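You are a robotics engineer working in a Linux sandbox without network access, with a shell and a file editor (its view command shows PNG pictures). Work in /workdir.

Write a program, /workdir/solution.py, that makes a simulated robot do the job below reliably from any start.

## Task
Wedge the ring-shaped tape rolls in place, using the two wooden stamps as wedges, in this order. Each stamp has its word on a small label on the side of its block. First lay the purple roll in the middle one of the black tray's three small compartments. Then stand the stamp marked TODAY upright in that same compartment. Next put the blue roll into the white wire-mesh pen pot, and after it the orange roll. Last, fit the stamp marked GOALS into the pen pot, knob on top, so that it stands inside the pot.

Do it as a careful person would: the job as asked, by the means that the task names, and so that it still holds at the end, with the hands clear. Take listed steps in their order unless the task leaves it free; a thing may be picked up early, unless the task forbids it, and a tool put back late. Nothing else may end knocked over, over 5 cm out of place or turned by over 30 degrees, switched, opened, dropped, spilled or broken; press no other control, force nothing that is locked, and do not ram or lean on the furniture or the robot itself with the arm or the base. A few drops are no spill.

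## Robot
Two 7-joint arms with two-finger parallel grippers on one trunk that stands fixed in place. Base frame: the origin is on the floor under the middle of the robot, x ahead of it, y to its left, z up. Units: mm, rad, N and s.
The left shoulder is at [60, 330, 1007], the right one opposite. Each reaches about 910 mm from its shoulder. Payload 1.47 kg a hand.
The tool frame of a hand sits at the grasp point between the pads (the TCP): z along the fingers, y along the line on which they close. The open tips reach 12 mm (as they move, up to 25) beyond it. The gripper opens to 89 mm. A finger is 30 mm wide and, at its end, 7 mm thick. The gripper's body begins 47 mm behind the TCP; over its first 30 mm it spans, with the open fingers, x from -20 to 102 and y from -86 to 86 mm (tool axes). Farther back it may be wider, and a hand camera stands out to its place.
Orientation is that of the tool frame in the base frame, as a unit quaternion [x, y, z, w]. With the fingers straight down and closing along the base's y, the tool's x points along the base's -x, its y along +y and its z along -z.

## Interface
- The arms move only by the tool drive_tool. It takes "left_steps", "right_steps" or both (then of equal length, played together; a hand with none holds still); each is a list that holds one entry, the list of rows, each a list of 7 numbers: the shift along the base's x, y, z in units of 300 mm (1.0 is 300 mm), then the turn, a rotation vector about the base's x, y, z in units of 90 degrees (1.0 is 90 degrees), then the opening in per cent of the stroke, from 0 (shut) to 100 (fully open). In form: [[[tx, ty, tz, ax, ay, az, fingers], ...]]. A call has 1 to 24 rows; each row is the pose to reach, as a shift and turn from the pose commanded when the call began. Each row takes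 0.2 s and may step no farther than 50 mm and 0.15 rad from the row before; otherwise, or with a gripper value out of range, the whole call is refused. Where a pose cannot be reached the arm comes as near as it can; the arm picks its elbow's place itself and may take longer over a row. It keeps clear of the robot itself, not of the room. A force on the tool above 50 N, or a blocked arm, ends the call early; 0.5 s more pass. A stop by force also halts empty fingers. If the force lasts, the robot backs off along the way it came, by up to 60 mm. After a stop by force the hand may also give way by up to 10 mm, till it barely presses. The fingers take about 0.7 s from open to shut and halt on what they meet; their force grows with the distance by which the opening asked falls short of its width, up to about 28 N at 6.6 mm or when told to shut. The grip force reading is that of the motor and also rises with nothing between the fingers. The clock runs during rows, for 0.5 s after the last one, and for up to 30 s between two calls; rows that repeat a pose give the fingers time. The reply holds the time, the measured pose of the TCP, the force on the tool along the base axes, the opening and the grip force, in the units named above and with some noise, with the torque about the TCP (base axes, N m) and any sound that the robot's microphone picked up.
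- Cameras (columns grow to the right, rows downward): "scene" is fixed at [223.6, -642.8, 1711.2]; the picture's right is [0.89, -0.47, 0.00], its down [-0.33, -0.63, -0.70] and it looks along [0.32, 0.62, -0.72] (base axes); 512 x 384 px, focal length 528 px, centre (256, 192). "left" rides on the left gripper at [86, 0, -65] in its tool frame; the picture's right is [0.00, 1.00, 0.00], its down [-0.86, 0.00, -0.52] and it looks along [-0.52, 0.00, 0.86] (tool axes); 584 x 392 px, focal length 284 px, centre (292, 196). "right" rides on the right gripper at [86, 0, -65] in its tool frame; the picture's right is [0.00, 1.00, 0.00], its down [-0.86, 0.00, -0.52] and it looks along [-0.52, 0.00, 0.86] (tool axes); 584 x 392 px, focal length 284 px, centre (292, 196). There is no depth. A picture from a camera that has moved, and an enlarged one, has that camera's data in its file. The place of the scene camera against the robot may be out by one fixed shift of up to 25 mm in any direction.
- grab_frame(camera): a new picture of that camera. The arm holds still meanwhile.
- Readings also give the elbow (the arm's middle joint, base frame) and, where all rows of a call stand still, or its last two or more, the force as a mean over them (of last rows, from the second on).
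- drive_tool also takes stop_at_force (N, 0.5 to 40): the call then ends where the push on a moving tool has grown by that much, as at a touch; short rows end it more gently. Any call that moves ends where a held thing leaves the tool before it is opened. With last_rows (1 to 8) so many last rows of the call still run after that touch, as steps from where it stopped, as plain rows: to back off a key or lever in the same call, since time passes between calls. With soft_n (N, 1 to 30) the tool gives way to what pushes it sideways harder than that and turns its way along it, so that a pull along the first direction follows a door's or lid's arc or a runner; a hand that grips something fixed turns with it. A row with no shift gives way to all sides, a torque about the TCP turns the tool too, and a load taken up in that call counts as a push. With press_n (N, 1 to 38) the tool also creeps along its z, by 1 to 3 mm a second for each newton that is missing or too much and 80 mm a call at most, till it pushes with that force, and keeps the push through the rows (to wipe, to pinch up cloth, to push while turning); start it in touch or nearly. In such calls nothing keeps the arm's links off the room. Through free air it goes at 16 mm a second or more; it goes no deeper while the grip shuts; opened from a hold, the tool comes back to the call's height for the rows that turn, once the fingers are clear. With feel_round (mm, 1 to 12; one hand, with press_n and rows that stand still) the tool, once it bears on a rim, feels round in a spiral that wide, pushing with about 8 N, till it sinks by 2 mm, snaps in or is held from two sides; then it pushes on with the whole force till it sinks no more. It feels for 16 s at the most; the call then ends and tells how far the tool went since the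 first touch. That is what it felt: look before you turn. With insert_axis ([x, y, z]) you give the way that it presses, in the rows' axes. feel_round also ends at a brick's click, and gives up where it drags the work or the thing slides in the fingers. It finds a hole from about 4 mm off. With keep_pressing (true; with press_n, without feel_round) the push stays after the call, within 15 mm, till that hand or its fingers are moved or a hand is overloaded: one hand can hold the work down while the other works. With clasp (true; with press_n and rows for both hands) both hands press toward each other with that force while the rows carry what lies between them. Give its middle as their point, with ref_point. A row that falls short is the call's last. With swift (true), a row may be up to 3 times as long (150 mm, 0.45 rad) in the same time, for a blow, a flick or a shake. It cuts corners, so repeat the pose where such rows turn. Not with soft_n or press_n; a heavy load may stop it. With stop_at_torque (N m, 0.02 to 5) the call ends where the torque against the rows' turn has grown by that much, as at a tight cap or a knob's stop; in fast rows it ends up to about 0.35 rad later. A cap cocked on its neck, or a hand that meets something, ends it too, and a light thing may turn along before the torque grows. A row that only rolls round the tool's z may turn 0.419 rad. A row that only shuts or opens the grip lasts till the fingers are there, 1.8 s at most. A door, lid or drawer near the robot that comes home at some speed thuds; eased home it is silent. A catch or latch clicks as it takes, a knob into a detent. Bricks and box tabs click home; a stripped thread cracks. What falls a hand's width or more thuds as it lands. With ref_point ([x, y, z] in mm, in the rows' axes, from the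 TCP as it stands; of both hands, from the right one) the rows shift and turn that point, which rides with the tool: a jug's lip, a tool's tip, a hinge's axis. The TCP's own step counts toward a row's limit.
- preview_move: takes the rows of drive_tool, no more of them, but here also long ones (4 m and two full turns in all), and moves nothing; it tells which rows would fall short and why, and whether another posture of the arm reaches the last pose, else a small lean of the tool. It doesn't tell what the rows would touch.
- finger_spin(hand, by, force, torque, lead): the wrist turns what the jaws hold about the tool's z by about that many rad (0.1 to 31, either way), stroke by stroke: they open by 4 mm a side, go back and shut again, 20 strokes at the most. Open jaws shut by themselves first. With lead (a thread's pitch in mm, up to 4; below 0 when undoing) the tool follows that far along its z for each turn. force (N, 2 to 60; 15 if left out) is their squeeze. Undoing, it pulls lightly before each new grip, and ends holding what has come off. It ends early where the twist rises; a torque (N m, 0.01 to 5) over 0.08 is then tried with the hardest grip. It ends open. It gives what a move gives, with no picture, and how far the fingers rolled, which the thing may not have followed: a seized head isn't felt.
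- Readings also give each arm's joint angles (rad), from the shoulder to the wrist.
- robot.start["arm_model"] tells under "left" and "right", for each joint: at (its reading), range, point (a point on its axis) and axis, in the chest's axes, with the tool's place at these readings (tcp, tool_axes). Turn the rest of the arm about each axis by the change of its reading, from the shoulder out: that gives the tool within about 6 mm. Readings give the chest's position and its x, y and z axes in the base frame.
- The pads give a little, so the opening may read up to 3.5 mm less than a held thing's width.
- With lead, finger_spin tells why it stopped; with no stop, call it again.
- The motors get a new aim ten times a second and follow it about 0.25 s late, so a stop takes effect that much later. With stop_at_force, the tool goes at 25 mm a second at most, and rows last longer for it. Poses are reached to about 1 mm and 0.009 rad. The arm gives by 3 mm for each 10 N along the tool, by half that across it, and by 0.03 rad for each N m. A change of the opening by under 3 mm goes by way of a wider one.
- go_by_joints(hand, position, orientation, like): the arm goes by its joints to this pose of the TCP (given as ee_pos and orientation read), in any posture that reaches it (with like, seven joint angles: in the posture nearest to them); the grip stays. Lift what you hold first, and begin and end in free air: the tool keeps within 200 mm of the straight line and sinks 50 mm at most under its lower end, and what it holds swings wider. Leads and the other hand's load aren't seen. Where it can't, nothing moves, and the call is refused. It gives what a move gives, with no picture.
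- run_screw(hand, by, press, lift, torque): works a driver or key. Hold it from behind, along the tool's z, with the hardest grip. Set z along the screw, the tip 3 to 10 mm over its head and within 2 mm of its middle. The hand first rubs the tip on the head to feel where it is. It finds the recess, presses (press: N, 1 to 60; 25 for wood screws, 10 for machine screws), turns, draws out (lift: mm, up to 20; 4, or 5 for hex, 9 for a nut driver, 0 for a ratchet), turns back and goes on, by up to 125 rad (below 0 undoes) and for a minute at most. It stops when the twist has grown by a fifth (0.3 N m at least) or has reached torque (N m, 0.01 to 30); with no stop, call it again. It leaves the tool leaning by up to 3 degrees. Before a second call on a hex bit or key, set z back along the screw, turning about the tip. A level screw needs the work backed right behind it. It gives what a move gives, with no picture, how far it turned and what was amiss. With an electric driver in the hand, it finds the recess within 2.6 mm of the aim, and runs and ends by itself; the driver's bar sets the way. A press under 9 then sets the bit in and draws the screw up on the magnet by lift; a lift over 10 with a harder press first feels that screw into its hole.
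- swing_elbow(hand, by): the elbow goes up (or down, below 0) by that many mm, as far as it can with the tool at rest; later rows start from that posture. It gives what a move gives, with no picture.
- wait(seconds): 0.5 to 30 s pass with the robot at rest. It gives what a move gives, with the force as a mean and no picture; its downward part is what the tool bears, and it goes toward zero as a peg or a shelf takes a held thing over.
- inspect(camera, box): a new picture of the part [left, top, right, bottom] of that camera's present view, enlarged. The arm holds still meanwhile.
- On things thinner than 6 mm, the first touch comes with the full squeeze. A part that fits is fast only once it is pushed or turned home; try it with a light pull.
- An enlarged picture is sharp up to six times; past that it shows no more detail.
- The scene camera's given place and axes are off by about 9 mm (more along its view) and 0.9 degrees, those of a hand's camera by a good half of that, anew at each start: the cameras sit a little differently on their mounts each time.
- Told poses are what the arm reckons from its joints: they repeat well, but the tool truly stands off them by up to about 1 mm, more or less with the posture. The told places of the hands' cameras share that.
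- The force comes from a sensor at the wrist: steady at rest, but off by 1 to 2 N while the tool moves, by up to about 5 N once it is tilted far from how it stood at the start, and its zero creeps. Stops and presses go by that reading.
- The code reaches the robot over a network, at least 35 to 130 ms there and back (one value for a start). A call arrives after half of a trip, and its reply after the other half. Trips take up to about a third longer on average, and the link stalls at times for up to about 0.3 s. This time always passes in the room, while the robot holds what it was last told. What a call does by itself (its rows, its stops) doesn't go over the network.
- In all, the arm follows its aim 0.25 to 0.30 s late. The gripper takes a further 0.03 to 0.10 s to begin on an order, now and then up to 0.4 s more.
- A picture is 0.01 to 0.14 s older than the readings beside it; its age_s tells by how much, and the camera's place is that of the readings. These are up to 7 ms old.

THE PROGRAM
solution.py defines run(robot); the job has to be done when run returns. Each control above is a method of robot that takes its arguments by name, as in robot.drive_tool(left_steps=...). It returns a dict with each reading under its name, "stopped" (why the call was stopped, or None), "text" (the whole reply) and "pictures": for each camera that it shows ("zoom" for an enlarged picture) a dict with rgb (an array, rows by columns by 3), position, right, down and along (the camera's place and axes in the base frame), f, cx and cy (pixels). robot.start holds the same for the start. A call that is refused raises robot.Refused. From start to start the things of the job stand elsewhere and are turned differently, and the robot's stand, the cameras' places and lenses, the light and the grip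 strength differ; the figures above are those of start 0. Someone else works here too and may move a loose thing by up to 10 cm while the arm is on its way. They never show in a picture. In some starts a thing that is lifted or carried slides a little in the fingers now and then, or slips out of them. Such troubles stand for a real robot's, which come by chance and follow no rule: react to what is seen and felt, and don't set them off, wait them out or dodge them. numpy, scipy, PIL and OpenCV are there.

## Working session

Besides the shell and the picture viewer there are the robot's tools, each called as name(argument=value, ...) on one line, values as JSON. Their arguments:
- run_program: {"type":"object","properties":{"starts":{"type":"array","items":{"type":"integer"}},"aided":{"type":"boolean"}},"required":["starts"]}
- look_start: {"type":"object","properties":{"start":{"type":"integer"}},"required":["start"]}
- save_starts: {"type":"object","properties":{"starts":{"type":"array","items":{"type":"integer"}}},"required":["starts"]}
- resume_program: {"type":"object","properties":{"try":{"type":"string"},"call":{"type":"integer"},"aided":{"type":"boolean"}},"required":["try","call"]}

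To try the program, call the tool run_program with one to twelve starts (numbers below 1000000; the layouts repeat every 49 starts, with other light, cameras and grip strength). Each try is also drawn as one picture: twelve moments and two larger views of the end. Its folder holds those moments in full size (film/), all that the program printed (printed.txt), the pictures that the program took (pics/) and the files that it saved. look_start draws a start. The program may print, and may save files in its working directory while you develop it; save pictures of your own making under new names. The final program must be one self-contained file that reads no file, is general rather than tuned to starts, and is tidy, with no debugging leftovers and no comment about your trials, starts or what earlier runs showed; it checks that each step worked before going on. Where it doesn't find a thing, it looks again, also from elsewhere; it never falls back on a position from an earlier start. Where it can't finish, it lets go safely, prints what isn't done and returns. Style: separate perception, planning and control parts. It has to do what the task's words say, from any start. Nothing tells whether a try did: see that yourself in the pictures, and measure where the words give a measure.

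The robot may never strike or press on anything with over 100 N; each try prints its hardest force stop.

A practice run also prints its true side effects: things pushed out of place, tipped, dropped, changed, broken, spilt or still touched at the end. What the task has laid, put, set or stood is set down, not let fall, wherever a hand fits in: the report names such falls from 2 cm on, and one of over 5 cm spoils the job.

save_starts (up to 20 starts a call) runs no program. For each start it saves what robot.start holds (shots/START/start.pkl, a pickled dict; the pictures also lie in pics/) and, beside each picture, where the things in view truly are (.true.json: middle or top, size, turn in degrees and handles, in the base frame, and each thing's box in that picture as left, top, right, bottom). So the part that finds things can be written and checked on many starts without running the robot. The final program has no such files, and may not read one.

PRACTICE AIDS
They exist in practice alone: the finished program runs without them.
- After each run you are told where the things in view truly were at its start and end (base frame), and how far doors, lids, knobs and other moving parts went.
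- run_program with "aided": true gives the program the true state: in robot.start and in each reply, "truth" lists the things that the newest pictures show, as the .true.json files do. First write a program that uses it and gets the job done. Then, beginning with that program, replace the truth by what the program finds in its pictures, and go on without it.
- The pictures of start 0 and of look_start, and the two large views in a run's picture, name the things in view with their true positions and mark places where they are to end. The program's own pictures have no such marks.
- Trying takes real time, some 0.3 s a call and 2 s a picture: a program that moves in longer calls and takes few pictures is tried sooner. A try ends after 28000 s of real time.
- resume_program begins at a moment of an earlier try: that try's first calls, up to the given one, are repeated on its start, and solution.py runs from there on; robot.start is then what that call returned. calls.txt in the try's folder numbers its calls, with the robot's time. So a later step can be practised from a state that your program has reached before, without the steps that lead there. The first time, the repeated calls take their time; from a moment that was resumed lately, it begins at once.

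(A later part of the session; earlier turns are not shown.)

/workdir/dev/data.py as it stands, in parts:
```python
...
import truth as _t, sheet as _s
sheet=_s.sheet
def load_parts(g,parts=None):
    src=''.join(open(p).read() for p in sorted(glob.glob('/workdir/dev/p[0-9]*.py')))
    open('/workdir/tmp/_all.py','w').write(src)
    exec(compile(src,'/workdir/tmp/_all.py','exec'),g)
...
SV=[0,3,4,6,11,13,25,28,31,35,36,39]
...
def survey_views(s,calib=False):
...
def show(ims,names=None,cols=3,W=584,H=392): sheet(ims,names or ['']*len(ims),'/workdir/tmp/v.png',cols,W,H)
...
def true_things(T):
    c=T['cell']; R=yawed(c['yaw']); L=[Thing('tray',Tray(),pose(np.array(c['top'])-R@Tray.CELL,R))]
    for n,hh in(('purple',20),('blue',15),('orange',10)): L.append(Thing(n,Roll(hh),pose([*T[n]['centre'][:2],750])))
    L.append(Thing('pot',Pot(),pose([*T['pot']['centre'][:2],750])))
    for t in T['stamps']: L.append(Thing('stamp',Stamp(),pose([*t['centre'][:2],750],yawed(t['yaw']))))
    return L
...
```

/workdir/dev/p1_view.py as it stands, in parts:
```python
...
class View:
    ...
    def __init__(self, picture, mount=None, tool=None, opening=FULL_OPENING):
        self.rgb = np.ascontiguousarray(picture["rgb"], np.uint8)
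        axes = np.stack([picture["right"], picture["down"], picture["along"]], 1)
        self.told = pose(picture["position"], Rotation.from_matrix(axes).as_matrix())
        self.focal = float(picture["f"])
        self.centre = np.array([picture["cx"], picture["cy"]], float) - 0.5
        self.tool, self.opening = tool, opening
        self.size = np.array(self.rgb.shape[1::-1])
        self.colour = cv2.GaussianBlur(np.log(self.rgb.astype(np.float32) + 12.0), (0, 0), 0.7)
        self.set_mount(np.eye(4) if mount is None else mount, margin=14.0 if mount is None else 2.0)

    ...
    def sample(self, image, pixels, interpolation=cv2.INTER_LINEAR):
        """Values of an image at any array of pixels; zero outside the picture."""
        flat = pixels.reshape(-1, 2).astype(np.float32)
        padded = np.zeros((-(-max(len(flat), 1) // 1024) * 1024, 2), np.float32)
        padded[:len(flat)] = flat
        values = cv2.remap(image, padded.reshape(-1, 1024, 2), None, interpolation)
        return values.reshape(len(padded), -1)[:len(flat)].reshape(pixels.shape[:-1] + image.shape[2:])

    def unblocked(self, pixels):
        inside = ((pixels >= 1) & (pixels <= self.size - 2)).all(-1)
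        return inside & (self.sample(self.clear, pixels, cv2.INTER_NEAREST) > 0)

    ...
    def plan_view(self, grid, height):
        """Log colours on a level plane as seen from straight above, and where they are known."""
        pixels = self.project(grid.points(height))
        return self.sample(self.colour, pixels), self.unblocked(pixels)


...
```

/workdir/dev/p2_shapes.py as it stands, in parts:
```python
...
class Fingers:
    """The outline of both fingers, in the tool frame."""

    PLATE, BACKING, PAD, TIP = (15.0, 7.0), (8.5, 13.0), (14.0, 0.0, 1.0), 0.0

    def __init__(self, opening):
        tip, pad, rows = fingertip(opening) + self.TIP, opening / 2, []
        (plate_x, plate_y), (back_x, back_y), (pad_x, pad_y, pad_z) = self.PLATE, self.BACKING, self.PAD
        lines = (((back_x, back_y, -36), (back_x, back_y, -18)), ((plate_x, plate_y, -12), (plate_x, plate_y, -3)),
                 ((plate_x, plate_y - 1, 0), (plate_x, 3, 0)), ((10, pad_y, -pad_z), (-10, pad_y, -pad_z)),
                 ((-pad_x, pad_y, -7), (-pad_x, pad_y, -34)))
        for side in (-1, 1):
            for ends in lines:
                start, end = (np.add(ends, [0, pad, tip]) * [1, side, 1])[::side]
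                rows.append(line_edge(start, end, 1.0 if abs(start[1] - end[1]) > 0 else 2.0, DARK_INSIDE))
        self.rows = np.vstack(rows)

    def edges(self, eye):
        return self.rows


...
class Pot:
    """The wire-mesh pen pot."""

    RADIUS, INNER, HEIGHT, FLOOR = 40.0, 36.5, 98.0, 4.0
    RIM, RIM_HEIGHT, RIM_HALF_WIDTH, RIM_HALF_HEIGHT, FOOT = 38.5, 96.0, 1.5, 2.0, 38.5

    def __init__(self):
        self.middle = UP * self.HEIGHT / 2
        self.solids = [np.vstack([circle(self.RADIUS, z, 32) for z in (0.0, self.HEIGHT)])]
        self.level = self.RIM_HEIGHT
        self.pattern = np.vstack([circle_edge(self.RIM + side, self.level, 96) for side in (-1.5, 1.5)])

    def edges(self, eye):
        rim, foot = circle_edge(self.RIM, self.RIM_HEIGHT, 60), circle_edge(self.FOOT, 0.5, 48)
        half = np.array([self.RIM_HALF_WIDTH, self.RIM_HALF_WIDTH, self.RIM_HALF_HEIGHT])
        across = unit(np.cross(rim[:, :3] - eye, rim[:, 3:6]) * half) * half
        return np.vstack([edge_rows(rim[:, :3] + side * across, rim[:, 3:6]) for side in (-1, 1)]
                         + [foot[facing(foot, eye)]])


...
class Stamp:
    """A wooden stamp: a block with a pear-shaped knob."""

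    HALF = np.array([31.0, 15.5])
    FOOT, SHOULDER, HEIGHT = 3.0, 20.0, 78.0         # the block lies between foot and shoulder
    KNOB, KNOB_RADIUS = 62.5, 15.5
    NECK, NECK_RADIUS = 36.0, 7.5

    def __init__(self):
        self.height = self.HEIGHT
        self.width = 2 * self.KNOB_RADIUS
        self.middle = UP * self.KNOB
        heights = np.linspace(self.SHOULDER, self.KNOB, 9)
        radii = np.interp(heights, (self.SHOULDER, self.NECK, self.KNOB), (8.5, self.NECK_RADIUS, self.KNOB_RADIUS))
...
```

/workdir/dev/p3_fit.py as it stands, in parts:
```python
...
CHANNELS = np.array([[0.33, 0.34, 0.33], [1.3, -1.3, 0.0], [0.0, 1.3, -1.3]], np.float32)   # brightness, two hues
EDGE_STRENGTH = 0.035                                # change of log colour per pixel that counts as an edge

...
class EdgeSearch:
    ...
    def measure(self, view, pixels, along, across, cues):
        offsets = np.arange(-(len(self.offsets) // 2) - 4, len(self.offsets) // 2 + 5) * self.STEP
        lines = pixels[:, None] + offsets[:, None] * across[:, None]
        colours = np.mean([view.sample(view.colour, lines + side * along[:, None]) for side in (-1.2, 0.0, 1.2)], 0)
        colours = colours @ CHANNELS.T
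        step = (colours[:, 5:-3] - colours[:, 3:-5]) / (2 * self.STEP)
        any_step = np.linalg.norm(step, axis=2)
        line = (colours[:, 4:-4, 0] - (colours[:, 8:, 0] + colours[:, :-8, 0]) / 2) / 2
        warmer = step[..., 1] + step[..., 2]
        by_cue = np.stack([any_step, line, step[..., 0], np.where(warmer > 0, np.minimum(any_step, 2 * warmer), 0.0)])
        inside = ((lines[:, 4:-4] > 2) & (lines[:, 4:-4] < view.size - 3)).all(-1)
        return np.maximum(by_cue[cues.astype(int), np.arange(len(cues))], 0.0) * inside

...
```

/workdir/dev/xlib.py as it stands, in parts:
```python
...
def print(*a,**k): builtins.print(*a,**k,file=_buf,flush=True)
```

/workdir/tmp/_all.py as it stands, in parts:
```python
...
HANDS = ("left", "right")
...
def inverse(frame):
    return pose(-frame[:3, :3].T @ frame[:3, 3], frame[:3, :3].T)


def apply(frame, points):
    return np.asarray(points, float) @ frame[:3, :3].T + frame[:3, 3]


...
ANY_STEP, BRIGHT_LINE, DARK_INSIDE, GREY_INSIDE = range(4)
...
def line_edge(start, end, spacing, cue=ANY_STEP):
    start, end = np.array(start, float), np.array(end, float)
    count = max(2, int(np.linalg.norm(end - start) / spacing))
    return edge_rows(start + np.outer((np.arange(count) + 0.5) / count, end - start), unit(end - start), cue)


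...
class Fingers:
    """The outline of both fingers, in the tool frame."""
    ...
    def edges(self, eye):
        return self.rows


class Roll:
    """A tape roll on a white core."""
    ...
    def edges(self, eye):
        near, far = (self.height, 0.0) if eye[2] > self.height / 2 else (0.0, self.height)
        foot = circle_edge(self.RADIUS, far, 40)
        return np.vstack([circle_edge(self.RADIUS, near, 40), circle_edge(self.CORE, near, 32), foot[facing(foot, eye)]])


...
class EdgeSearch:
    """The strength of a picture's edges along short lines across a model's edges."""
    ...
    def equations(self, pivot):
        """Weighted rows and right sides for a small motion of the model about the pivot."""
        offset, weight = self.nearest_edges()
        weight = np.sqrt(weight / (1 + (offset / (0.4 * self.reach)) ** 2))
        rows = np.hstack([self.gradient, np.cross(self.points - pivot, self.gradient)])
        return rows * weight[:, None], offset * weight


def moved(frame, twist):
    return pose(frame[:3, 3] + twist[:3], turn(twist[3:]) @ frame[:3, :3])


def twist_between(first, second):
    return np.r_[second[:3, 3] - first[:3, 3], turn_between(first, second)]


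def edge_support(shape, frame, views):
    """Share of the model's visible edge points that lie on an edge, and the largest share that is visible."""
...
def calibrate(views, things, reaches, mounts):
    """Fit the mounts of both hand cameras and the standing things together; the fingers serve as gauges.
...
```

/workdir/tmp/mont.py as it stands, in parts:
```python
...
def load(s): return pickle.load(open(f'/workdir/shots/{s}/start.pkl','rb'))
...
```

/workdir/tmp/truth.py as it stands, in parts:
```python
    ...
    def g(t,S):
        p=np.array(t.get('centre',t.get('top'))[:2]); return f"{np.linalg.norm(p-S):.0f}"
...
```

```bash
cd /workdir; python3 tmp/truth.py | cut -c1-150; cat shots/20/pics/000_scene.true.json | head -c 3500; echo; cat runs/006_start20/printed.txt | tail -40 | cut -c1-400
```

```text
0 cell (758,-1) L773 R772 91 pot (880,134) L843 R942 P 736 B 511 O 600 S ['510', '657'] []
1 cell (677,44) L680 R722 177 pot (665,185) L622 R795 P 532 B 438 O 408 S ['456', '541'] []
2 cell (726,43) L725 R763 153 pot (663,291) L604 R866 P 719 B 477 O 378 S ['513', '517'] []
3 cell (656,-147) L763 R623 13 pot (592,166) L557 R727 P 497 B 412 O 476 S ['621', '561'] []
4 cell (546,-110) L656 R533 -6 pot (617,228) L566 R788 P 780 B 568 O 511 S ['591', '425'] []
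5 cell (629,-113) L721 R609 76 pot (808,61) L795 R844 P 674 B 395 O 449 S ['375', '381'] []
6 cell (751,22) L757 R775 162 pot (659,273) L602 R850 P 610 B 484 O 547 S ['432', '512'] []
7 cell (625,15) L647 R662 -167 pot (657,252) L602 R834 P 535 B 514 O 451 S ['542', '469'] []
8 cell (712,-31) L745 R717 86 pot (517,360) L458 R828 P 502 B 429 O 379 S ['525', '440'] []
9 cell (567,-91) L659 R561 -83 pot (462,162) L436 R635 P 578 B 435 O 360 S ['391', '365'] []
10 cell (815,46) L807 R843 153 pot (700,276) L642 R881 P 688 B 511 O 487 S ['435', '642'] []
11 cell (582,-150) L709 R552 -35 pot (913,101) L883 R956 P 607 B 444 O 450 S ['632', '475'] []
12 cell (726,40) L726 R762 160 pot (512,426) L462 R881 P 599 B 423 O 328 S ['405', '420'] []
13 cell (710,6) L726 R732 -102 pot (544,319) L484 R810 P 608 B 462 O 496 S ['507', '428'] []
14 cell (735,18) L744 R759 -169 pot (691,202) L644 R825 P 660 B 502 O 424 S ['593', '591'] []
15 cell (558,-77) L643 R559 178 pot (605,75) L602 R679 P 612 B 553 O 517 S ['667', '520'] []
16 cell (780,-54) L816 R771 55 pot (715,274) L657 R891 P 603 B 521 O 570 S ['669', '472'] []
17 cell (557,-30) L614 R581 -90 pot (825,138) L789 R897 P 628 B 528 O 442 S ['528', '448'] []
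18 cell (507,-30) L574 R538 -90 pot (623,257) L568 R813 P 504 B 465 O 341 S ['347', '373'] []
19 cell (572,-6) L612 R606 179 pot (655,179) L614 R783 P 636 B 509 O 665 S ['482', '560'] []
20 cell (592,-29) L642 R611 -93 pot (456,109) L453 R591 P 547 B 423 O 494 S ['394', '540'] []
21 cell (547,-52) L619 R561 -81 pot (679,218) L629 R827 P 588 B 501 O 629 S ['602', '677'] []
22 cell (782,-55) L818 R773 20 pot (616,349) L556 R878 P 617 B 448 O 399 S ['404', '557'] []
23 cell (669,33) L678 R709 -159 pot (576,375) L518 R874 P 643 B 601 O 472 S ['405', '415'] []
24 cell (670,-36) L711 R677 95 pot (721,194) L675 R844 P 492 B 402 O 510 S ['671', '539'] []
25 cell (621,-115) L716 R601 -3 pot (737,229) L684 R878 P 813 B 549 O 674 S ['622', '641'] []
26 cell (572,-43) L633 R587 -96 pot (652,221) L602 R809 P 527 B 405 O 456 S ['622', '415'] []
27 cell (808,-77) L852 R790 81 pot (503,81) L508 R604 P 586 B 516 O 506 S ['463', '388'] []
28 cell (473,161) L446 R642 138 pot (674,195) L629 R808 P 454 B 243 O 266 S ['379', '303'] [{'name': 'eraser', 'centre': [555.0, 400.0, 756.0], 'size'
29 cell (731,-59) L776 R724 83 pot (672,292) L613 R873 P 544 B 509 O 431 S ['611', '454'] []
30 cell (778,1) L790 R791 104 pot (532,313) L472 R798 P 592 B 450 O 466 S ['413', '526'] []
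31 cell (596,-66) L666 R597 1 pot (762,210) L712 R886 P 541 B 343 O 398 S ['476', '367'] []
32 cell (502,-17) L562 R542 -86 pot (782,118) L752 R850 P 595 B 355 O 475 S ['331', '480'] []
33 cell (676,67) L670 R733 158 pot (639,272) L582 R835 P 655 B 480 O 580 S ['517', '659'] []
34 cell (456,-62) L557 R478 -94 pot (772,27) L774 R796 P 483 B 346 O 349 S ['352', '558'] [{'name': 'sticker sheet', 'centre': [813.0, -329.0, 807.0],
35 cell (683,-113) L764 R660 82 pot (584,367) L525 R872 P 677 B 591 O 644 S ['549', '563'] []
36 cell (854,-8) L863 R857 82 pot (608,332) L548 R859 P 547 B 438 O 404 S ['399', '439'] []
37 cell (582,-67) L656 R585 -104 pot (682,162) L644 R793 P 639 B 587 O 443 S ['720', '524'] []
38 cell (693,-24) L725 R703 158 pot (641,391) L584 R926 P 684 B 624 O 484 S ['591', '595'] []
39 cell (467,100) L467 R592 154 pot (698,213) L649 R838 P 485 B 383 O 399 S ['519', '267'] [{'name': 'canvas zip pouch', 'centre': [721.0, -205.0, 808
{"time_s": 0.0, "things": [{"name": "washi tape roll", "centre": [605.0, -283.0, 760.0], "size": [42.0, 42.0, 20.0], "yaw": 73.0, "tilt": 0, "foot_top_z": [750.0, 770.0], "box": [140, 244, 158, 261]}, {"name": "tray", "top": [592.0, -29.0, 754.0], "size": [84.0, 66.0], "yaw": -93.0}, {"name": "rubber stamp", "centre": [444.0, -417.0, 789.0], "size": [62.0, 31.0, 78.0], "yaw": 150.0, "tilt": 0, "foot_top_z": [750.0, 828.0], "handles": [[444.0, -417.0, 811.0]], "box": [121, 187, 145, 214]}, {"name": "washi tape roll", "centre": [469.0, 222.0, 757.0], "size": [42.0, 42.0, 15.0], "yaw": -6.0, "tilt": 0, "foot_top_z": [750.0, 765.0], "box": [336, 240, 353, 256]}, {"name": "pen pot", "centre": [456.0, 109.0, 799.0], "size": [80.0, 80.0, 98.0], "yaw": 34.0, "tilt": 0, "foot_top_z": [750.0, 848.0], "box": [288, 203, 321, 250]}, {"name": "washi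 tape roll", "centre": [544.0, 428.0, 755.0], "size": [42.0, 42.0, 10.0], "yaw": 70.0, "tilt": 0, "foot_top_z": [750.0, 760.0], "box": [419, 278, 438, 295]}, {"name": "rubber stamp", "centre": [534.0, -589.0, 789.0], "size": [62.0, 31.0, 78.0], "yaw": -89.0, "tilt": 0, "foot_top_z": [750.0, 828.0], "handles": [[534.0, -589.0, 811.0]], "box": [54, 199, 79, 223]}, {"name": "pen pot", "top": [456.0, 109.0, 754.0], "size": [55.0, 55.0], "yaw": 34.0}, {"name": "drawer tray", "centre": [665.0, -33.0, 767.0], "size": [300.0, 240.0, 35.0], "yaw": -93.0, "tilt": 0, "foot_top_z": [750.0, 785.0], "box": [152, 236, 302, 350]}]}
```

View /workdir/runs/006_start20/film.png

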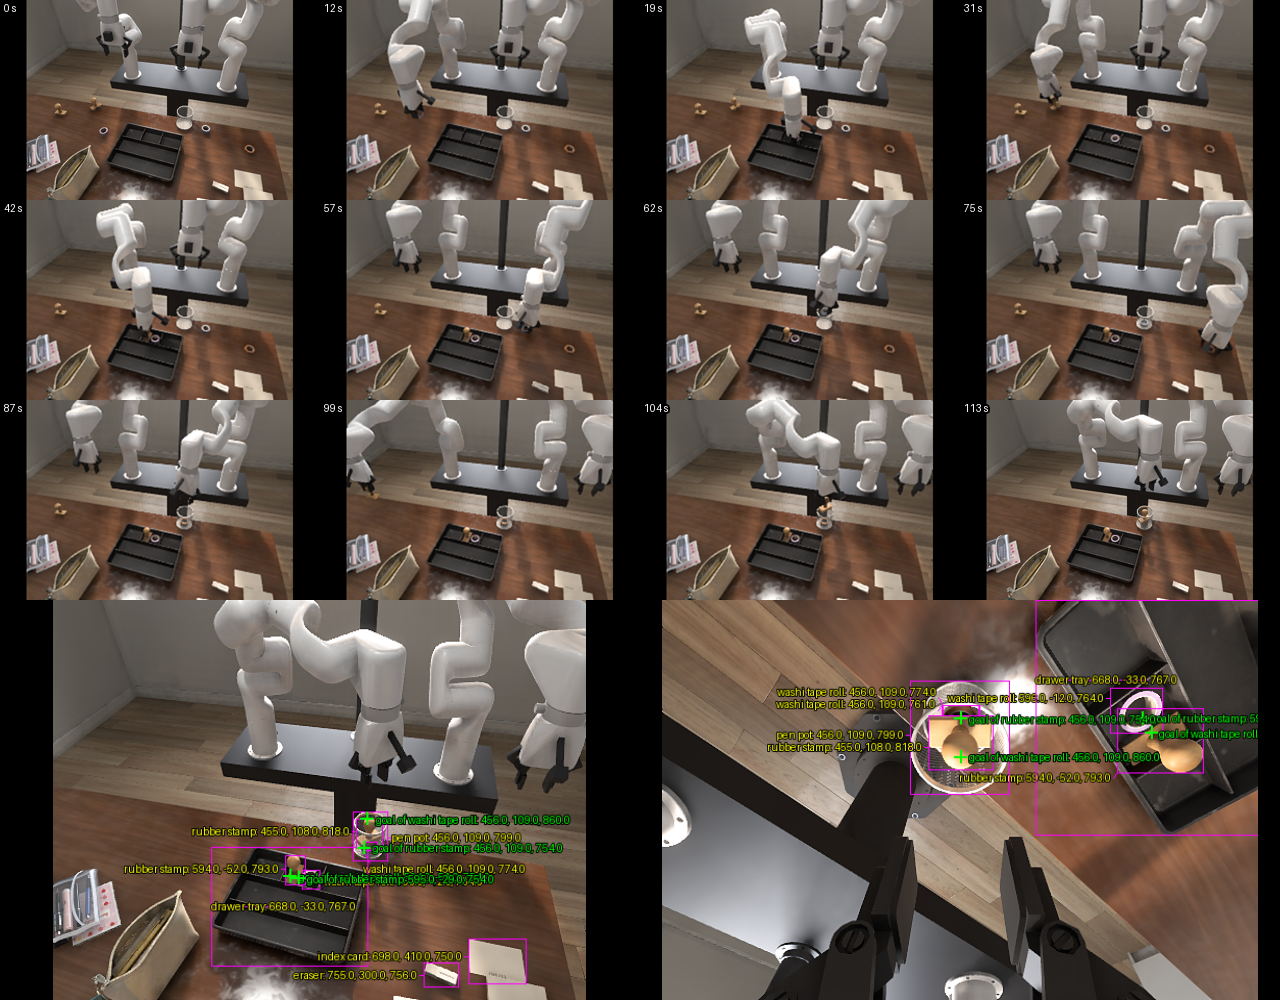

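```bash
cd /workdir; python3 tmp/sheet.py runs/003_start1 pot200z pot100 cell120 cell120z cell250 stamp0_0z; cat tmp/sheet.py
```

```text
import pickle,sys,cv2,numpy as np
def pic_of(o):
    p=o['pictures']; return list(p.values())[0] if 'zoom' not in p else p['zoom']
def sheet(ims,names,out,cols=3,W=584,H=392):
    L=[]
    for im,n in zip(ims,names):
        c=np.zeros((H,W,3),np.uint8); s=min(W/im.shape[1],H/im.shape[0]); 
        if abs(s-1)>0.03: im=cv2.resize(im,None,fx=s,fy=s,interpolation=cv2.INTER_AREA if s<1 else cv2.INTER_CUBIC)
        im=im[:H,:W]; c[:im.shape[0],:im.shape[1]]=im[:,:,::-1] if im.ndim==3 else im[:,:,None]
        cv2.putText(c,str(n),(4,16),0,0.55,(0,255,0),1); L.append(c)
    while len(L)%cols: L.append(L[0]*0)
    cv2.imwrite(out,np.vstack([np.hstack(L[i:i+cols]) for i in range(0,len(L),cols)]))
if __name__=='__main__':
    S=pickle.load(open(sys.argv[1]+'/shots.pkl','rb')); names=sys.argv[2:] or list(S)
    sheet([pic_of(S[n])['rgb'] for n in names],names,'/workdir/tmp/v.png')
```

View /workdir/tmp/v.png

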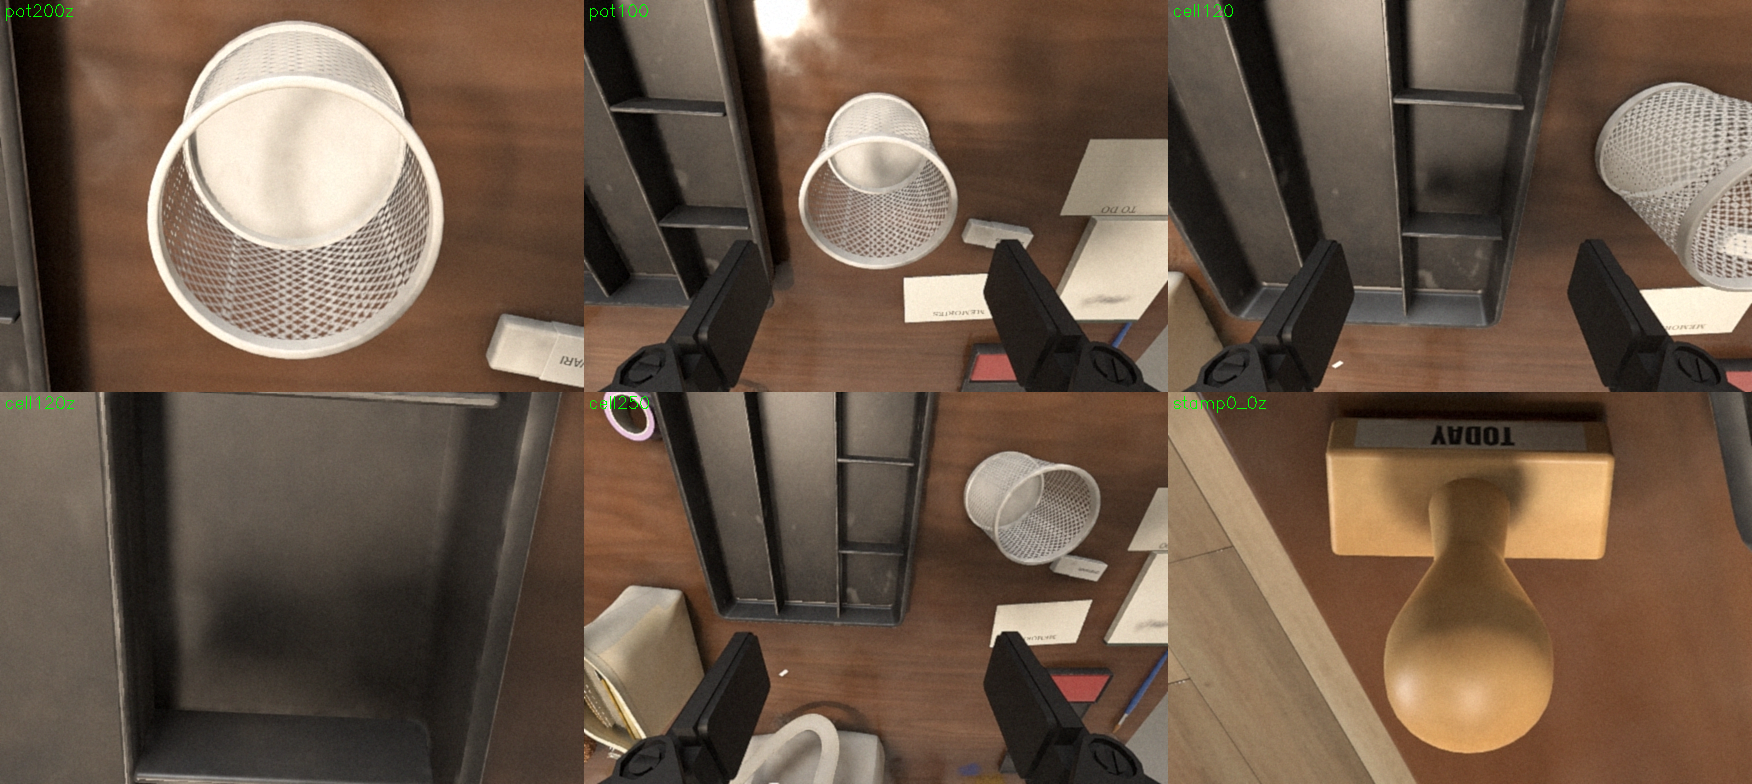

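```bash
cd /workdir; cat > tmp/tune.py <<'E'
import sys; sys.path.insert(0,'/workdir/dev')
from data import *
from scipy.spatial import cKDTree
def getp(cls,p): 
    v=getattr(cls,p[0]); return float(v if p[1] is None else v[p[1]])
def setp(cls,p,x):
    if p[1] is None: setattr(cls,p[0],x)
    else:
        v=np.array(getattr(cls,p[0]),float); v[p[1]]=x; setattr(cls,p[0],v)
def tune(cls,make,params,sets,reaches=(2,2,1.5,1.5,1,1,1),spread=np.array([1.,1.,0.5,1e-4,1e-4,0.05]),prior=2.0):
    """sets: list of (views, frame)"""
    params=[(p,None) if isinstance(p,str) else p for p in params]; n=len(params)
    x0=np.array([getp(cls,p) for p in params]); frames=[f for _,f in sets]
    for reach in reaches:
        x=np.array([getp(cls,p) for p in params]); base=make(); alt=[]
        for p,v in zip(params,x):
            setp(cls,p,v+0.002); alt.append(make()); setp(cls,p,v)
        N=np.eye(n)/prior**2; b=(x0-x)/prior**2; back=[]; rs=[]
        for (views,f0),f in zip(sets,frames):
            A=[np.hstack([np.diag(1/spread),np.zeros((6,n))])]; B=[twist_between(f,f0)/spread]
            for v in views:
                s=EdgeSearch(v,base,f,reach)
                if len(s.points)==0: continue
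                r,o=s.equations(f[:3,3]); eye=apply(inverse(f),v.eye); G=[]
                for p,xv,a in zip(params,x,alt):
                    setp(cls,p,xv+0.002); P=apply(f,a.edges(eye)[:,:3]); setp(cls,p,xv)
                    d,i=cKDTree(P).query(s.points); D=(P[i]-s.points)/0.002*(d<0.01)[:,None]
                    G.append(np.sum(D*r[:,:3],1))
                A.append(np.column_stack([r]+G)); B.append(o); rs.append(o)
            A=np.vstack(A);B=np.concatenate(B); H=A.T@A; g=A.T@B; Hi=np.linalg.inv(H[:6,:6])
            N+=H[6:,6:]-H[6:,:6]@Hi@H[:6,6:]; b+=g[6:]-H[6:,:6]@Hi@g[:6]; back.append((Hi,H[:6,6:],g[:6]))
        d=np.linalg.solve(N,b)
        for p,v in zip(params,x+d): setp(cls,p,v)
        frames=[moved(f,Hi@(g-C@d)) for f,(Hi,C,g) in zip(frames,back)]
    print(cls.__name__,{f'{p[0]}{"" if p[1] is None else p[1]}':round(v,2) for p,v in zip(params,(x+d).tolist())},'sd',np.sqrt(np.diag(np.linalg.inv(N))),'rms %.2f'%np.sqrt(np.mean(np.concatenate(rs)**2)))
    off=np.array([f0[:3,:3].T@(f-f0)[:3,3] for f,(_,f0) in zip(frames,sets)]); print('   off mean',off.mean(0),'sd',off.std(0),'sup',np.mean([edge_support(make(),f,v)[0] for f,(v,_) in zip(frames,sets)]).round(3))
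    return frames
E
cat > tmp/t4.py <<'E'
from tune import *
D={s:survey_views(s,True) for s in SV}
LL={s:true_things(D[s][1]) for s in SV}
class Tray2(Tray):
    Y=np.array([-38.5,38.5,-120,120.]);X=np.array([-47,47,-150,150.]); Z=np.array([30,30,33.5])
    def __init__(s):
        Y,X,Z=s.Y,s.X,s.Z
        sides=(((-130,Y[2]),(130,Y[2])),((X[3],-100),(X[3],100)),((130,Y[3]),(-130,Y[3])),((X[2],100),(X[2],-100)))
        s.rows=np.vstack([line_edge((*a,Z[2]),(*b,Z[2]),8.,GREY_INSIDE) for a,b in sides]+[line_edge((-130,y,Z[0]),(130,y,Z[0]),6.,BRIGHT_LINE) for y in Y[:2]]+[line_edge((x,-43,Z[1]),(x,-104,Z[1]),2.5,BRIGHT_LINE) for x in X[:2]])
for rnd in range(3):
    allv=lambda s:D[s][0]['left']+D[s][0]['right']
    tune(Fingers,lambda:Fingers(88.9),['TIP',('PLATE',0),('PLATE',1),('BACKING',0),('BACKING',1),('PAD',0),('PAD',1),('PAD',2)],[([v],v.tool) for s in SV for h in HANDS for v in D[s][0][h][:3]],spread=np.array([.01,.01,.01,1e-5,1e-5,1e-5]),prior=0.5)
    tune(Pot,Pot,['RIM','RIM_HEIGHT','RIM_HALF_WIDTH','RIM_HALF_HEIGHT','FOOT'],[(allv(s),LL[s][4].pose) for s in SV],spread=np.array([.5,.5,.01,1e-4,1e-4,1e-4]))
    tune(Stamp,Stamp,[('HALF',0),('HALF',1),'FOOT','SHOULDER','KNOB','KNOB_RADIUS'],[(allv(s),t.pose) for s in SV for t in LL[s][5:]],spread=np.array([.5,.5,.01,1e-4,1e-4,.02]))
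    tune(Roll,lambda:Roll(20),['RADIUS','CORE'],[(allv(s),LL[s][1].pose) for s in SV],spread=np.array([.5,.5,.3,1e-4,1e-4,1e-4]))
    tune(Tray2,Tray2,[('Y',i) for i in range(4)]+[('X',i) for i in range(4)]+[('Z',i) for i in range(3)],[(allv(s),LL[s][0].pose) for s in SV],reaches=(5,5,4,4,3,2,1.5,1),spread=np.array([.1,.1,.01,1e-4,1e-4,.005]),prior=5)
    for s in SV:
        L=true_things(D[s][1]); L[0].shape=Tray2(); M={h:pickle.load(open(f'tmp/mount{s}.pkl','rb'))[h][0] for h in HANDS}
        calibrate(D[s][0],L,(3,2,2,1.5,1,1),M); pickle.dump({h:(M[h],) for h in HANDS},open(f'tmp/mount{s}.pkl','wb'))
        if rnd==2: print('    ',*[(t.pose-p.pose)[:2,3].round(1) for t,p in zip(L,LL[s])])
E
cd tmp; time python3 t4.py 2>&1 | tail -50 || true
```

```text
Fingers {'TIP': -1.11, 'PLATE0': 14.78, 'PLATE1': 7.42, 'BACKING0': 7.9, 'BACKING1': 13.58, 'PAD0': 14.46, 'PAD1': -0.16, 'PAD2': -0.07} sd [0.21 0.2  0.14 0.2  0.14 0.2  0.09 0.24] rms 0.46
   off mean [-0.  0. -0.] sd [0. 0. 0.] sup 0.915
Pot {'RIM': 39.48, 'RIM_HEIGHT': 96.85, 'RIM_HALF_WIDTH': 1.79, 'RIM_HALF_HEIGHT': -0.05, 'FOOT': 40.73} sd [0.02 0.04 0.03 0.24 0.05] rms 0.32
   off mean [-0.38 -0.14 -0.  ] sd [0.68 0.48 0.  ] sup 0.833
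Stamp {'HALF0': 31.11, 'HALF1': 15.31, 'FOOT': 2.89, 'SHOULDER': 15.78, 'KNOB': 60.63, 'KNOB_RADIUS': 15.95} sd [0.04 0.04 0.09 0.11 0.1  0.04] rms 0.29
   off mean [-0.08 -0.17 -0.  ] sd [0.49 0.51 0.  ] sup 0.945
Roll {'RADIUS': 21.29, 'CORE': 14.29} sd [0.03 0.03] rms 0.29
   off mean [ 0.17 -0.   -0.27] sd [0.61 0.65 0.18] sup 0.952
Tray2 {'Y0': -35.09, 'Y1': 42.54, 'Y2': -120.57, 'Y3': 120.05, 'X0': -47.04, 'X1': 46.96, 'X2': -150.4, 'X3': 150.19, 'Z0': 30.45, 'Z1': 30.48, 'Z2': 31.92} sd [0.04 0.04 0.05 0.05 0.05 0.05 0.05 0.05 0.04 0.07 0.04] rms 0.30
   off mean [-0. -0. -0.] sd [0.47 0.45 0.  ] sup 0.936
Traceback (most recent call last):
  File "/workdir/tmp/t4.py", line 18, in <module>
    L=true_things(D[s][1]); L[0].shape=Tray2(); M={h:pickle.load(open(f'tmp/mount{s}.pkl','rb'))[h][0] for h in HANDS}
                                                                 ~~~~^^^^^^^^^^^^^^^^^^^^^^^^^^
FileNotFoundError: [Errno 2] No such file or directory: 'tmp/mount0.pkl'
real	0m16.831s
user	0m16.140s
sys	0m0.721s
```

```bash
cd /workdir; sed -i "s/'RIM_HALF_HEIGHT','FOOT'/'FOOT'/" tmp/t4.py; sed -i "s/^for rnd in range(3):/Pot.RIM_HALF_HEIGHT=1.5\nfor rnd in range(3):/" tmp/t4.py; time python3 tmp/t4.py 2>&1 | tail -22
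```

```text
Fingers {'TIP': -1.1, 'PLATE0': 14.68, 'PLATE1': 7.5, 'BACKING0': 6.92, 'BACKING1': 14.31, 'PAD0': 15.75, 'PAD1': 0.4, 'PAD2': -0.94} sd [0.21 0.2  0.14 0.2  0.14 0.2  0.09 0.24] rms 0.44
   off mean [-0. -0.  0.] sd [0. 0. 0.] sup 0.915
Pot {'RIM': 39.52, 'RIM_HEIGHT': 96.88, 'RIM_HALF_WIDTH': 1.6, 'FOOT': 40.81} sd [0.02 0.04 0.02 0.04] rms 0.31
   off mean [-0.42 -0.19 -0.  ] sd [0.74 0.53 0.  ] sup 0.826
Stamp {'HALF0': 31.13, 'HALF1': 15.33, 'FOOT': 3.08, 'SHOULDER': 15.85, 'KNOB': 60.76, 'KNOB_RADIUS': 15.94} sd [0.04 0.04 0.09 0.11 0.1  0.04] rms 0.29
   off mean [-0.07 -0.19  0.  ] sd [0.47 0.55 0.  ] sup 0.945
Roll {'RADIUS': 21.28, 'CORE': 14.28} sd [0.03 0.03] rms 0.29
   off mean [ 0.14 -0.07 -0.18] sd [0.57 0.66 0.21] sup 0.95
Tray2 {'Y0': -35.13, 'Y1': 42.53, 'Y2': -120.6, 'Y3': 120.06, 'X0': -47.1, 'X1': 46.92, 'X2': -150.45, 'X3': 150.1, 'Z0': 30.65, 'Z1': 30.6, 'Z2': 32.04} sd [0.04 0.04 0.05 0.05 0.05 0.05 0.05 0.05 0.04 0.07 0.04] rms 0.30
   off mean [-0. -0. -0.] sd [0.48 0.44 0.  ] sup 0.937
     [-1.1 -0.3] [-0.4  0.7] [-0.8  0.2] [-1.1  0.1] [-1.3  0.3] [-0.5  0.2] [-0.5  0.6]
     [-0.8 -0.1] [-0.1  0.2] [0.  0.3] [ 0.  -0.1] [-0.6 -0.3] [-0.3  0. ] [-0.9  0.3]
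     [-1.2  1.2] [-0.8  0.8] [-1.1  0.7] [-1.2  0.5] [-1.4  0.7] [-0.7  1. ] [-0.5  0.2]
     [-1.2  0.9] [-0.2  0.6] [-0.5  0.1] [-0.9 -0.2] [-1.5  0. ] [-0.5  0.6] [-0.3  0.4]
     [ 1.4 -0.8] [ 1.3 -1.4] [ 1.2 -0.3] [ 1.1 -0.1] [ 1.1 -0.8] [ 0.7 -1.5] [-0.  -1.3]
     [-1.  -0.5] [-1.  -0.7] [-0.1 -0.5] [ 0.1 -0.5] [-0.4 -0.8] [-1.  -0.5] [-1.  -0.8]
     [-0.6  0.1] [ 0.5 -0.1] [ 0.  -0.3] [-0.2 -0.5] [-0.5 -0.2] [ 0.8 -0.3] [ 0.6 -0.3]
     [-0.1  0.3] [ 0.5 -0.1] [1.  0.3] [1.1 0.2] [ 0.1 -0. ] [-0.1  0. ] [0.2 0.3]
     [-0.3 -0.2] [ 0.7 -0.3] [ 1.  -0.1] [0.6 0.4] [-0.  -0.7] [ 0.2 -0.3] [ 0.3 -0.1]
     [-0.  -1.1] [-0.1 -0.9] [ 0.4 -1.2] [ 0.5 -1.4] [ 0.2 -1.1] [-0.3 -0.8] [-0.3 -1. ]
     [ 1.2 -0.2] [ 1.  -0.6] [1.1 0.2] [ 1.2 -0. ] [ 0.4 -0.2] [ 0.1 -1. ] [ 0.1 -0.6]
     [-1.1  0.3] [0.1 0.8] [-0.6  0.8] [-0.8  0.5] [-1.2  0.8] [0.1 0.6] [0.5 0.5]
real	1m13.181s
user	1m12.605s
sys	0m0.716s
```

```bash
cd /workdir; python3 - <<'E'
import re
p='dev/p2_shapes.py'; s=open(p).read()
s=s.replace("(15.0, 7.0), (8.5, 13.0), (14.0, 0.0, 1.0), 0.0","(14.8, 7.4), (8.0, 13.5), (14.7, 0.0, 0.0), -1.1")
s=s.replace("38.5, 96.0, 1.5, 2.0, 38.5","39.5, 96.9, 1.6, 1.5, 40.7")
s=s.replace("np.array([31.0, 15.5])","np.array([31.1, 15.3])").replace("3.0, 20.0, 78.0 ","3.0, 15.9, 78.0 ").replace("62.5, 15.5","60.8, 15.9")
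open(p,'w').write(s)
E
python3 - <<'E'
import sys; sys.path.insert(0,'/workdir/dev')
from data import *
S=pickle.load(open('runs/003_start1/shots.pkl','rb')); S6=pickle.load(open('runs/006_start20/shots.pkl','rb')); print(list(S),list(S6))
P=_s.pic_of
show([P(S[n])['rgb'] for n in('purple60','bluez','orangez','stamp0_1z')]+[P(S6[n])['rgb'] for n in('purple_held','stamp0_held','blue_over','g_over','g_done')])
E
```

```text
['r_open', 'grip_open', 'r_42', 'r_0', 'purple200', 'purple60', 'purple60z', 'stamp0_0', 'stamp0_0z', 'stamp0_1', 'stamp0_1z', 'stamp1_0', 'stamp1_0z', 'stamp1_1', 'stamp1_1z', 'pot200', 'pot200z', 'pot100', 'blue', 'bluez', 'orange', 'orangez', 'cell250', 'cell120', 'cell120z', 'grip100', 'grip47', 'grip35', 'grip0'] ['n1', 'n2', 'purple_held', 'purple_done', 'n5', 'stamp0_held', 'stamp_done', 'n8', 'n9', 'blue_held', 'blue_over', 'blue_down', 'blue_done', 'n14', 'n15', 'orange_held', 'orange_over', 'orange_down', 'orange_done', 'n20', 'stamp1_held', 'g_over', 'g_down', 'g_done']Traceback (most recent call last):
  File "<stdin>", line 4, in <module>
NameError: name '_s' is not defined. Did you mean: 'os'?
```

View /workdir/tmp/v.png

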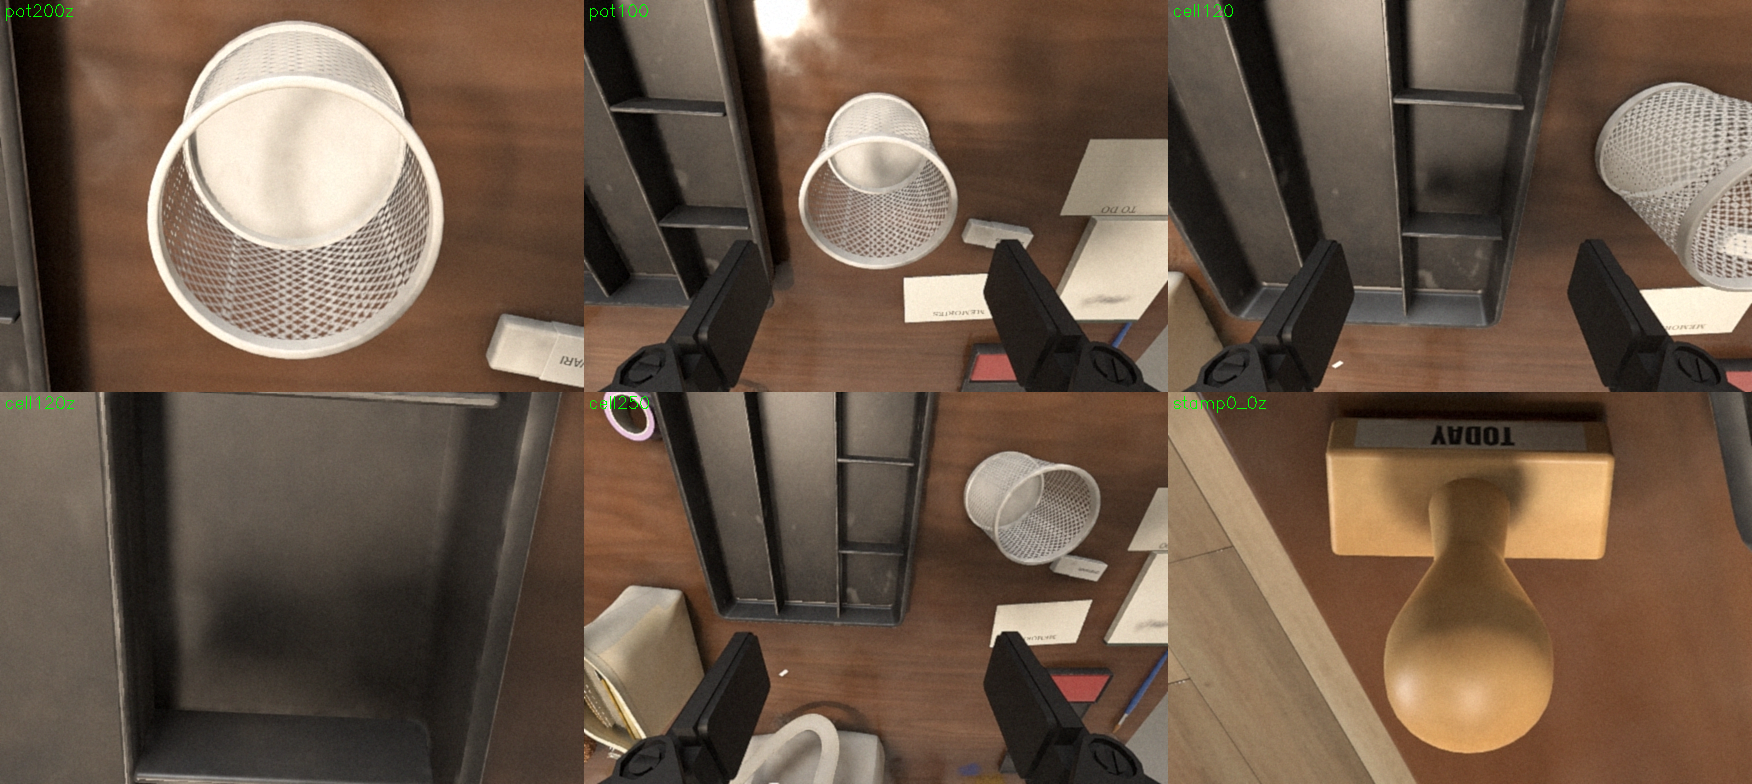

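```bash
cd /workdir; sed -i 's/^sheet=_s.sheet/sheet=_s.sheet; pic_of=_s.pic_of; truth=_t.truth/' dev/data.py; python3 - <<'E'
import sys; sys.path.insert(0,'/workdir/dev')
from data import *
S=pickle.load(open('runs/003_start1/shots.pkl','rb')); S6=pickle.load(open('runs/006_start20/shots.pkl','rb'))
P=pic_of
show([P(S[n])['rgb'] for n in('purple60z','bluez','orangez')]+[P(S6[n])['rgb'] for n in('purple_held','stamp0_held','blue_over','g_over','g_done','orange_done')],W=500,H=336)
E
```

```text
(no output)
```

View /workdir/tmp/v.png

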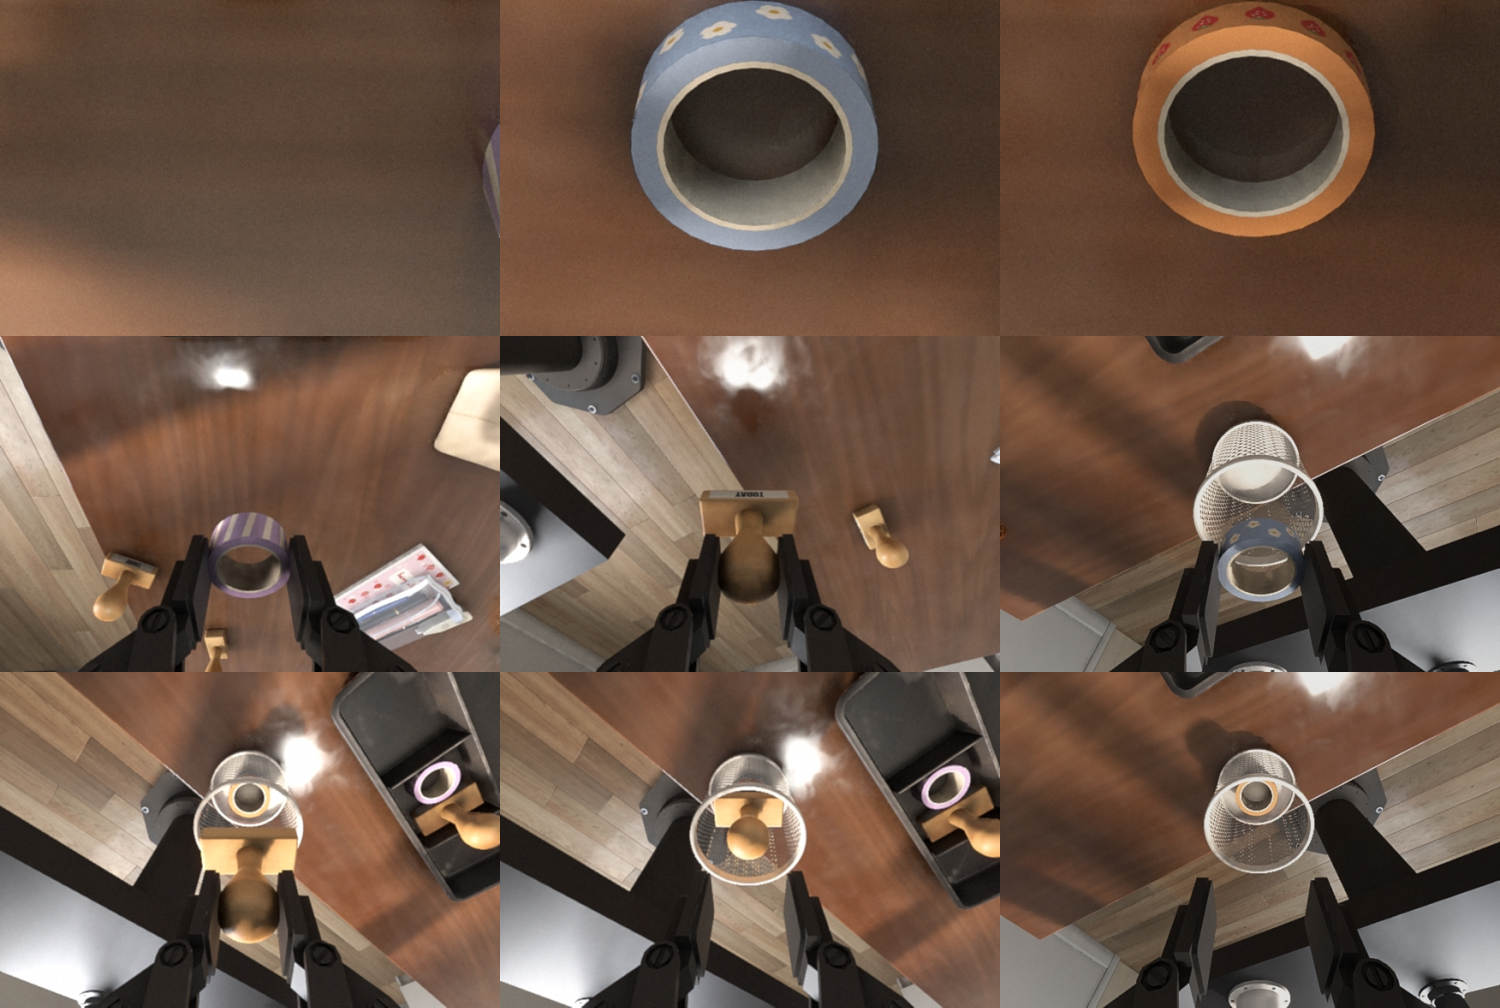

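```bash
cd /workdir; python3 - <<'E'
p='dev/p1_view.py'; s=open(p).read()
s=s.replace("cv2.GaussianBlur(np.log(self.rgb.astype(np.float32) + 12.0), (0, 0), 0.7)","cv2.GaussianBlur(self.rgb.astype(np.float32) + 12.0, (0, 0), 0.7)")
s=s.replace("return self.sample(self.colour, pixels), self.unblocked(pixels)","return self.log_colours(pixels), self.unblocked(pixels)")
s=s.replace("    def unblocked(self","    def log_colours(self, pixels):\n        return np.log(np.maximum(self.sample(self.colour, pixels), 12.0))\n\n    def unblocked(self")
open(p,'w').write(s)
p='dev/p3_fit.py'; s=open(p).read()
s=s.replace("        colours = colours @ CHANNELS.T\n","        colours = (colours / np.maximum(colours.mean(1, keepdims=True), 12.0)) @ CHANNELS.T\n")
s=s.replace("# change of log colour per pixel that counts as an edge","# relative change of colour per pixel that counts as an edge")
open(p,'w').write(s)
E
sed -i "s/Y=np.array(\[-38.5,38.5/Y=np.array([-35.,42.5/; s/Z=np.array(\[30,30,33.5\])/Z=np.array([30.5,30.5,32])/; s/prior=0.5/prior=0.15/" tmp/t4.py; time python3 tmp/t4.py 2>&1 | tail -22
```

```text
Fingers {'TIP': -1.05, 'PLATE0': 14.6, 'PLATE1': 7.59, 'BACKING0': 7.43, 'BACKING1': 13.98, 'PAD0': 15.26, 'PAD1': 0.15, 'PAD2': -0.43} sd [0.08 0.08 0.06 0.11 0.08 0.11 0.05 0.1 ] rms 0.43
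   off mean [-0. -0. -0.] sd [0. 0. 0.] sup 0.914
Pot {'RIM': 39.47, 'RIM_HEIGHT': 96.93, 'RIM_HALF_WIDTH': 1.44, 'FOOT': 40.45} sd [0.02 0.04 0.02 0.04] rms 0.30
   off mean [-0.5  -0.23 -0.  ] sd [0.75 0.54 0.  ] sup 0.836
Stamp {'HALF0': 30.97, 'HALF1': 15.17, 'FOOT': 3.09, 'SHOULDER': 16.02, 'KNOB': 60.78, 'KNOB_RADIUS': 15.89} sd [0.04 0.04 0.09 0.11 0.1  0.04] rms 0.29
   off mean [-0.06 -0.21  0.  ] sd [0.44 0.54 0.  ] sup 0.934
Roll {'RADIUS': 21.07, 'CORE': 14.54} sd [0.03 0.03] rms 0.26
   off mean [ 0.11 -0.08 -0.18] sd [0.57 0.65 0.21] sup 0.949
Tray2 {'Y0': -35.09, 'Y1': 42.54, 'Y2': -120.19, 'Y3': 119.79, 'X0': -47.15, 'X1': 46.9, 'X2': -150.31, 'X3': 149.91, 'Z0': 30.89, 'Z1': 30.77, 'Z2': 33.02} sd [0.04 0.04 0.05 0.05 0.05 0.05 0.05 0.05 0.04 0.07 0.04] rms 0.30
   off mean [-0. -0. -0.] sd [0.49 0.44 0.  ] sup 0.927
     [-1.2 -0.3] [-0.4  0.7] [-0.9  0.2] [-1.1  0.1] [-1.4  0.3] [-0.5  0.3] [-0.5  0.5]
     [-0.9 -0.1] [-0.1  0.2] [-0.   0.1] [-0.  -0.1] [-0.7 -0.3] [-0.4  0.1] [-0.7  0.1]
     [-1.2  1.2] [-0.8  0.8] [-1.2  0.7] [-1.3  0.5] [-1.5  0.6] [-0.7  1. ] [-0.6  0.2]
     [-1.4  0.9] [-0.3  0.7] [-0.6  0.1] [-0.8 -0.1] [-1.7  0. ] [-0.7  0.7] [-0.4  0.4]
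     [ 1.3 -0.8] [ 1.2 -1.3] [ 1.2 -0.2] [ 1.1 -0.1] [ 1.  -0.8] [ 0.7 -1.4] [-0.  -1.2]
     [-1.3 -0.5] [-1.  -0.7] [-0.1 -0.5] [ 0.1 -0.5] [-0.6 -0.8] [-1.1 -0.5] [-1.  -0.8]
     [-0.6  0.1] [ 0.4 -0.1] [ 0.  -0.3] [-0.2 -0.5] [-0.6 -0.3] [ 0.8 -0.3] [ 0.5 -0.3]
     [-0.1  0.4] [ 0.5 -0. ] [1.  0.3] [1.1 0.1] [ 0. -0.] [-0.2  0. ] [0.1 0.3]
     [-0.3 -0.3] [ 0.7 -0.3] [ 1.  -0.1] [0.6 0.3] [-0.1 -0.7] [ 0.3 -0.4] [ 0.4 -0.2]
     [-0.1 -1.1] [-0.2 -1. ] [ 0.4 -1.3] [ 0.5 -1.4] [ 0.1 -1.2] [-0.4 -0.8] [-0.4 -1. ]
     [ 1.  -0.2] [ 0.9 -0.6] [1.  0.1] [ 1.1 -0.1] [ 0.3 -0.3] [ 0.1 -1. ] [-0.  -0.5]
     [-1.1  0.2] [0.2 0.7] [-0.4  0.9] [-0.8  0.5] [-1.2  0.7] [0.1 0.5] [0.4 0.6]
real	1m16.972s
user	1m16.450s
sys	0m0.675s
```

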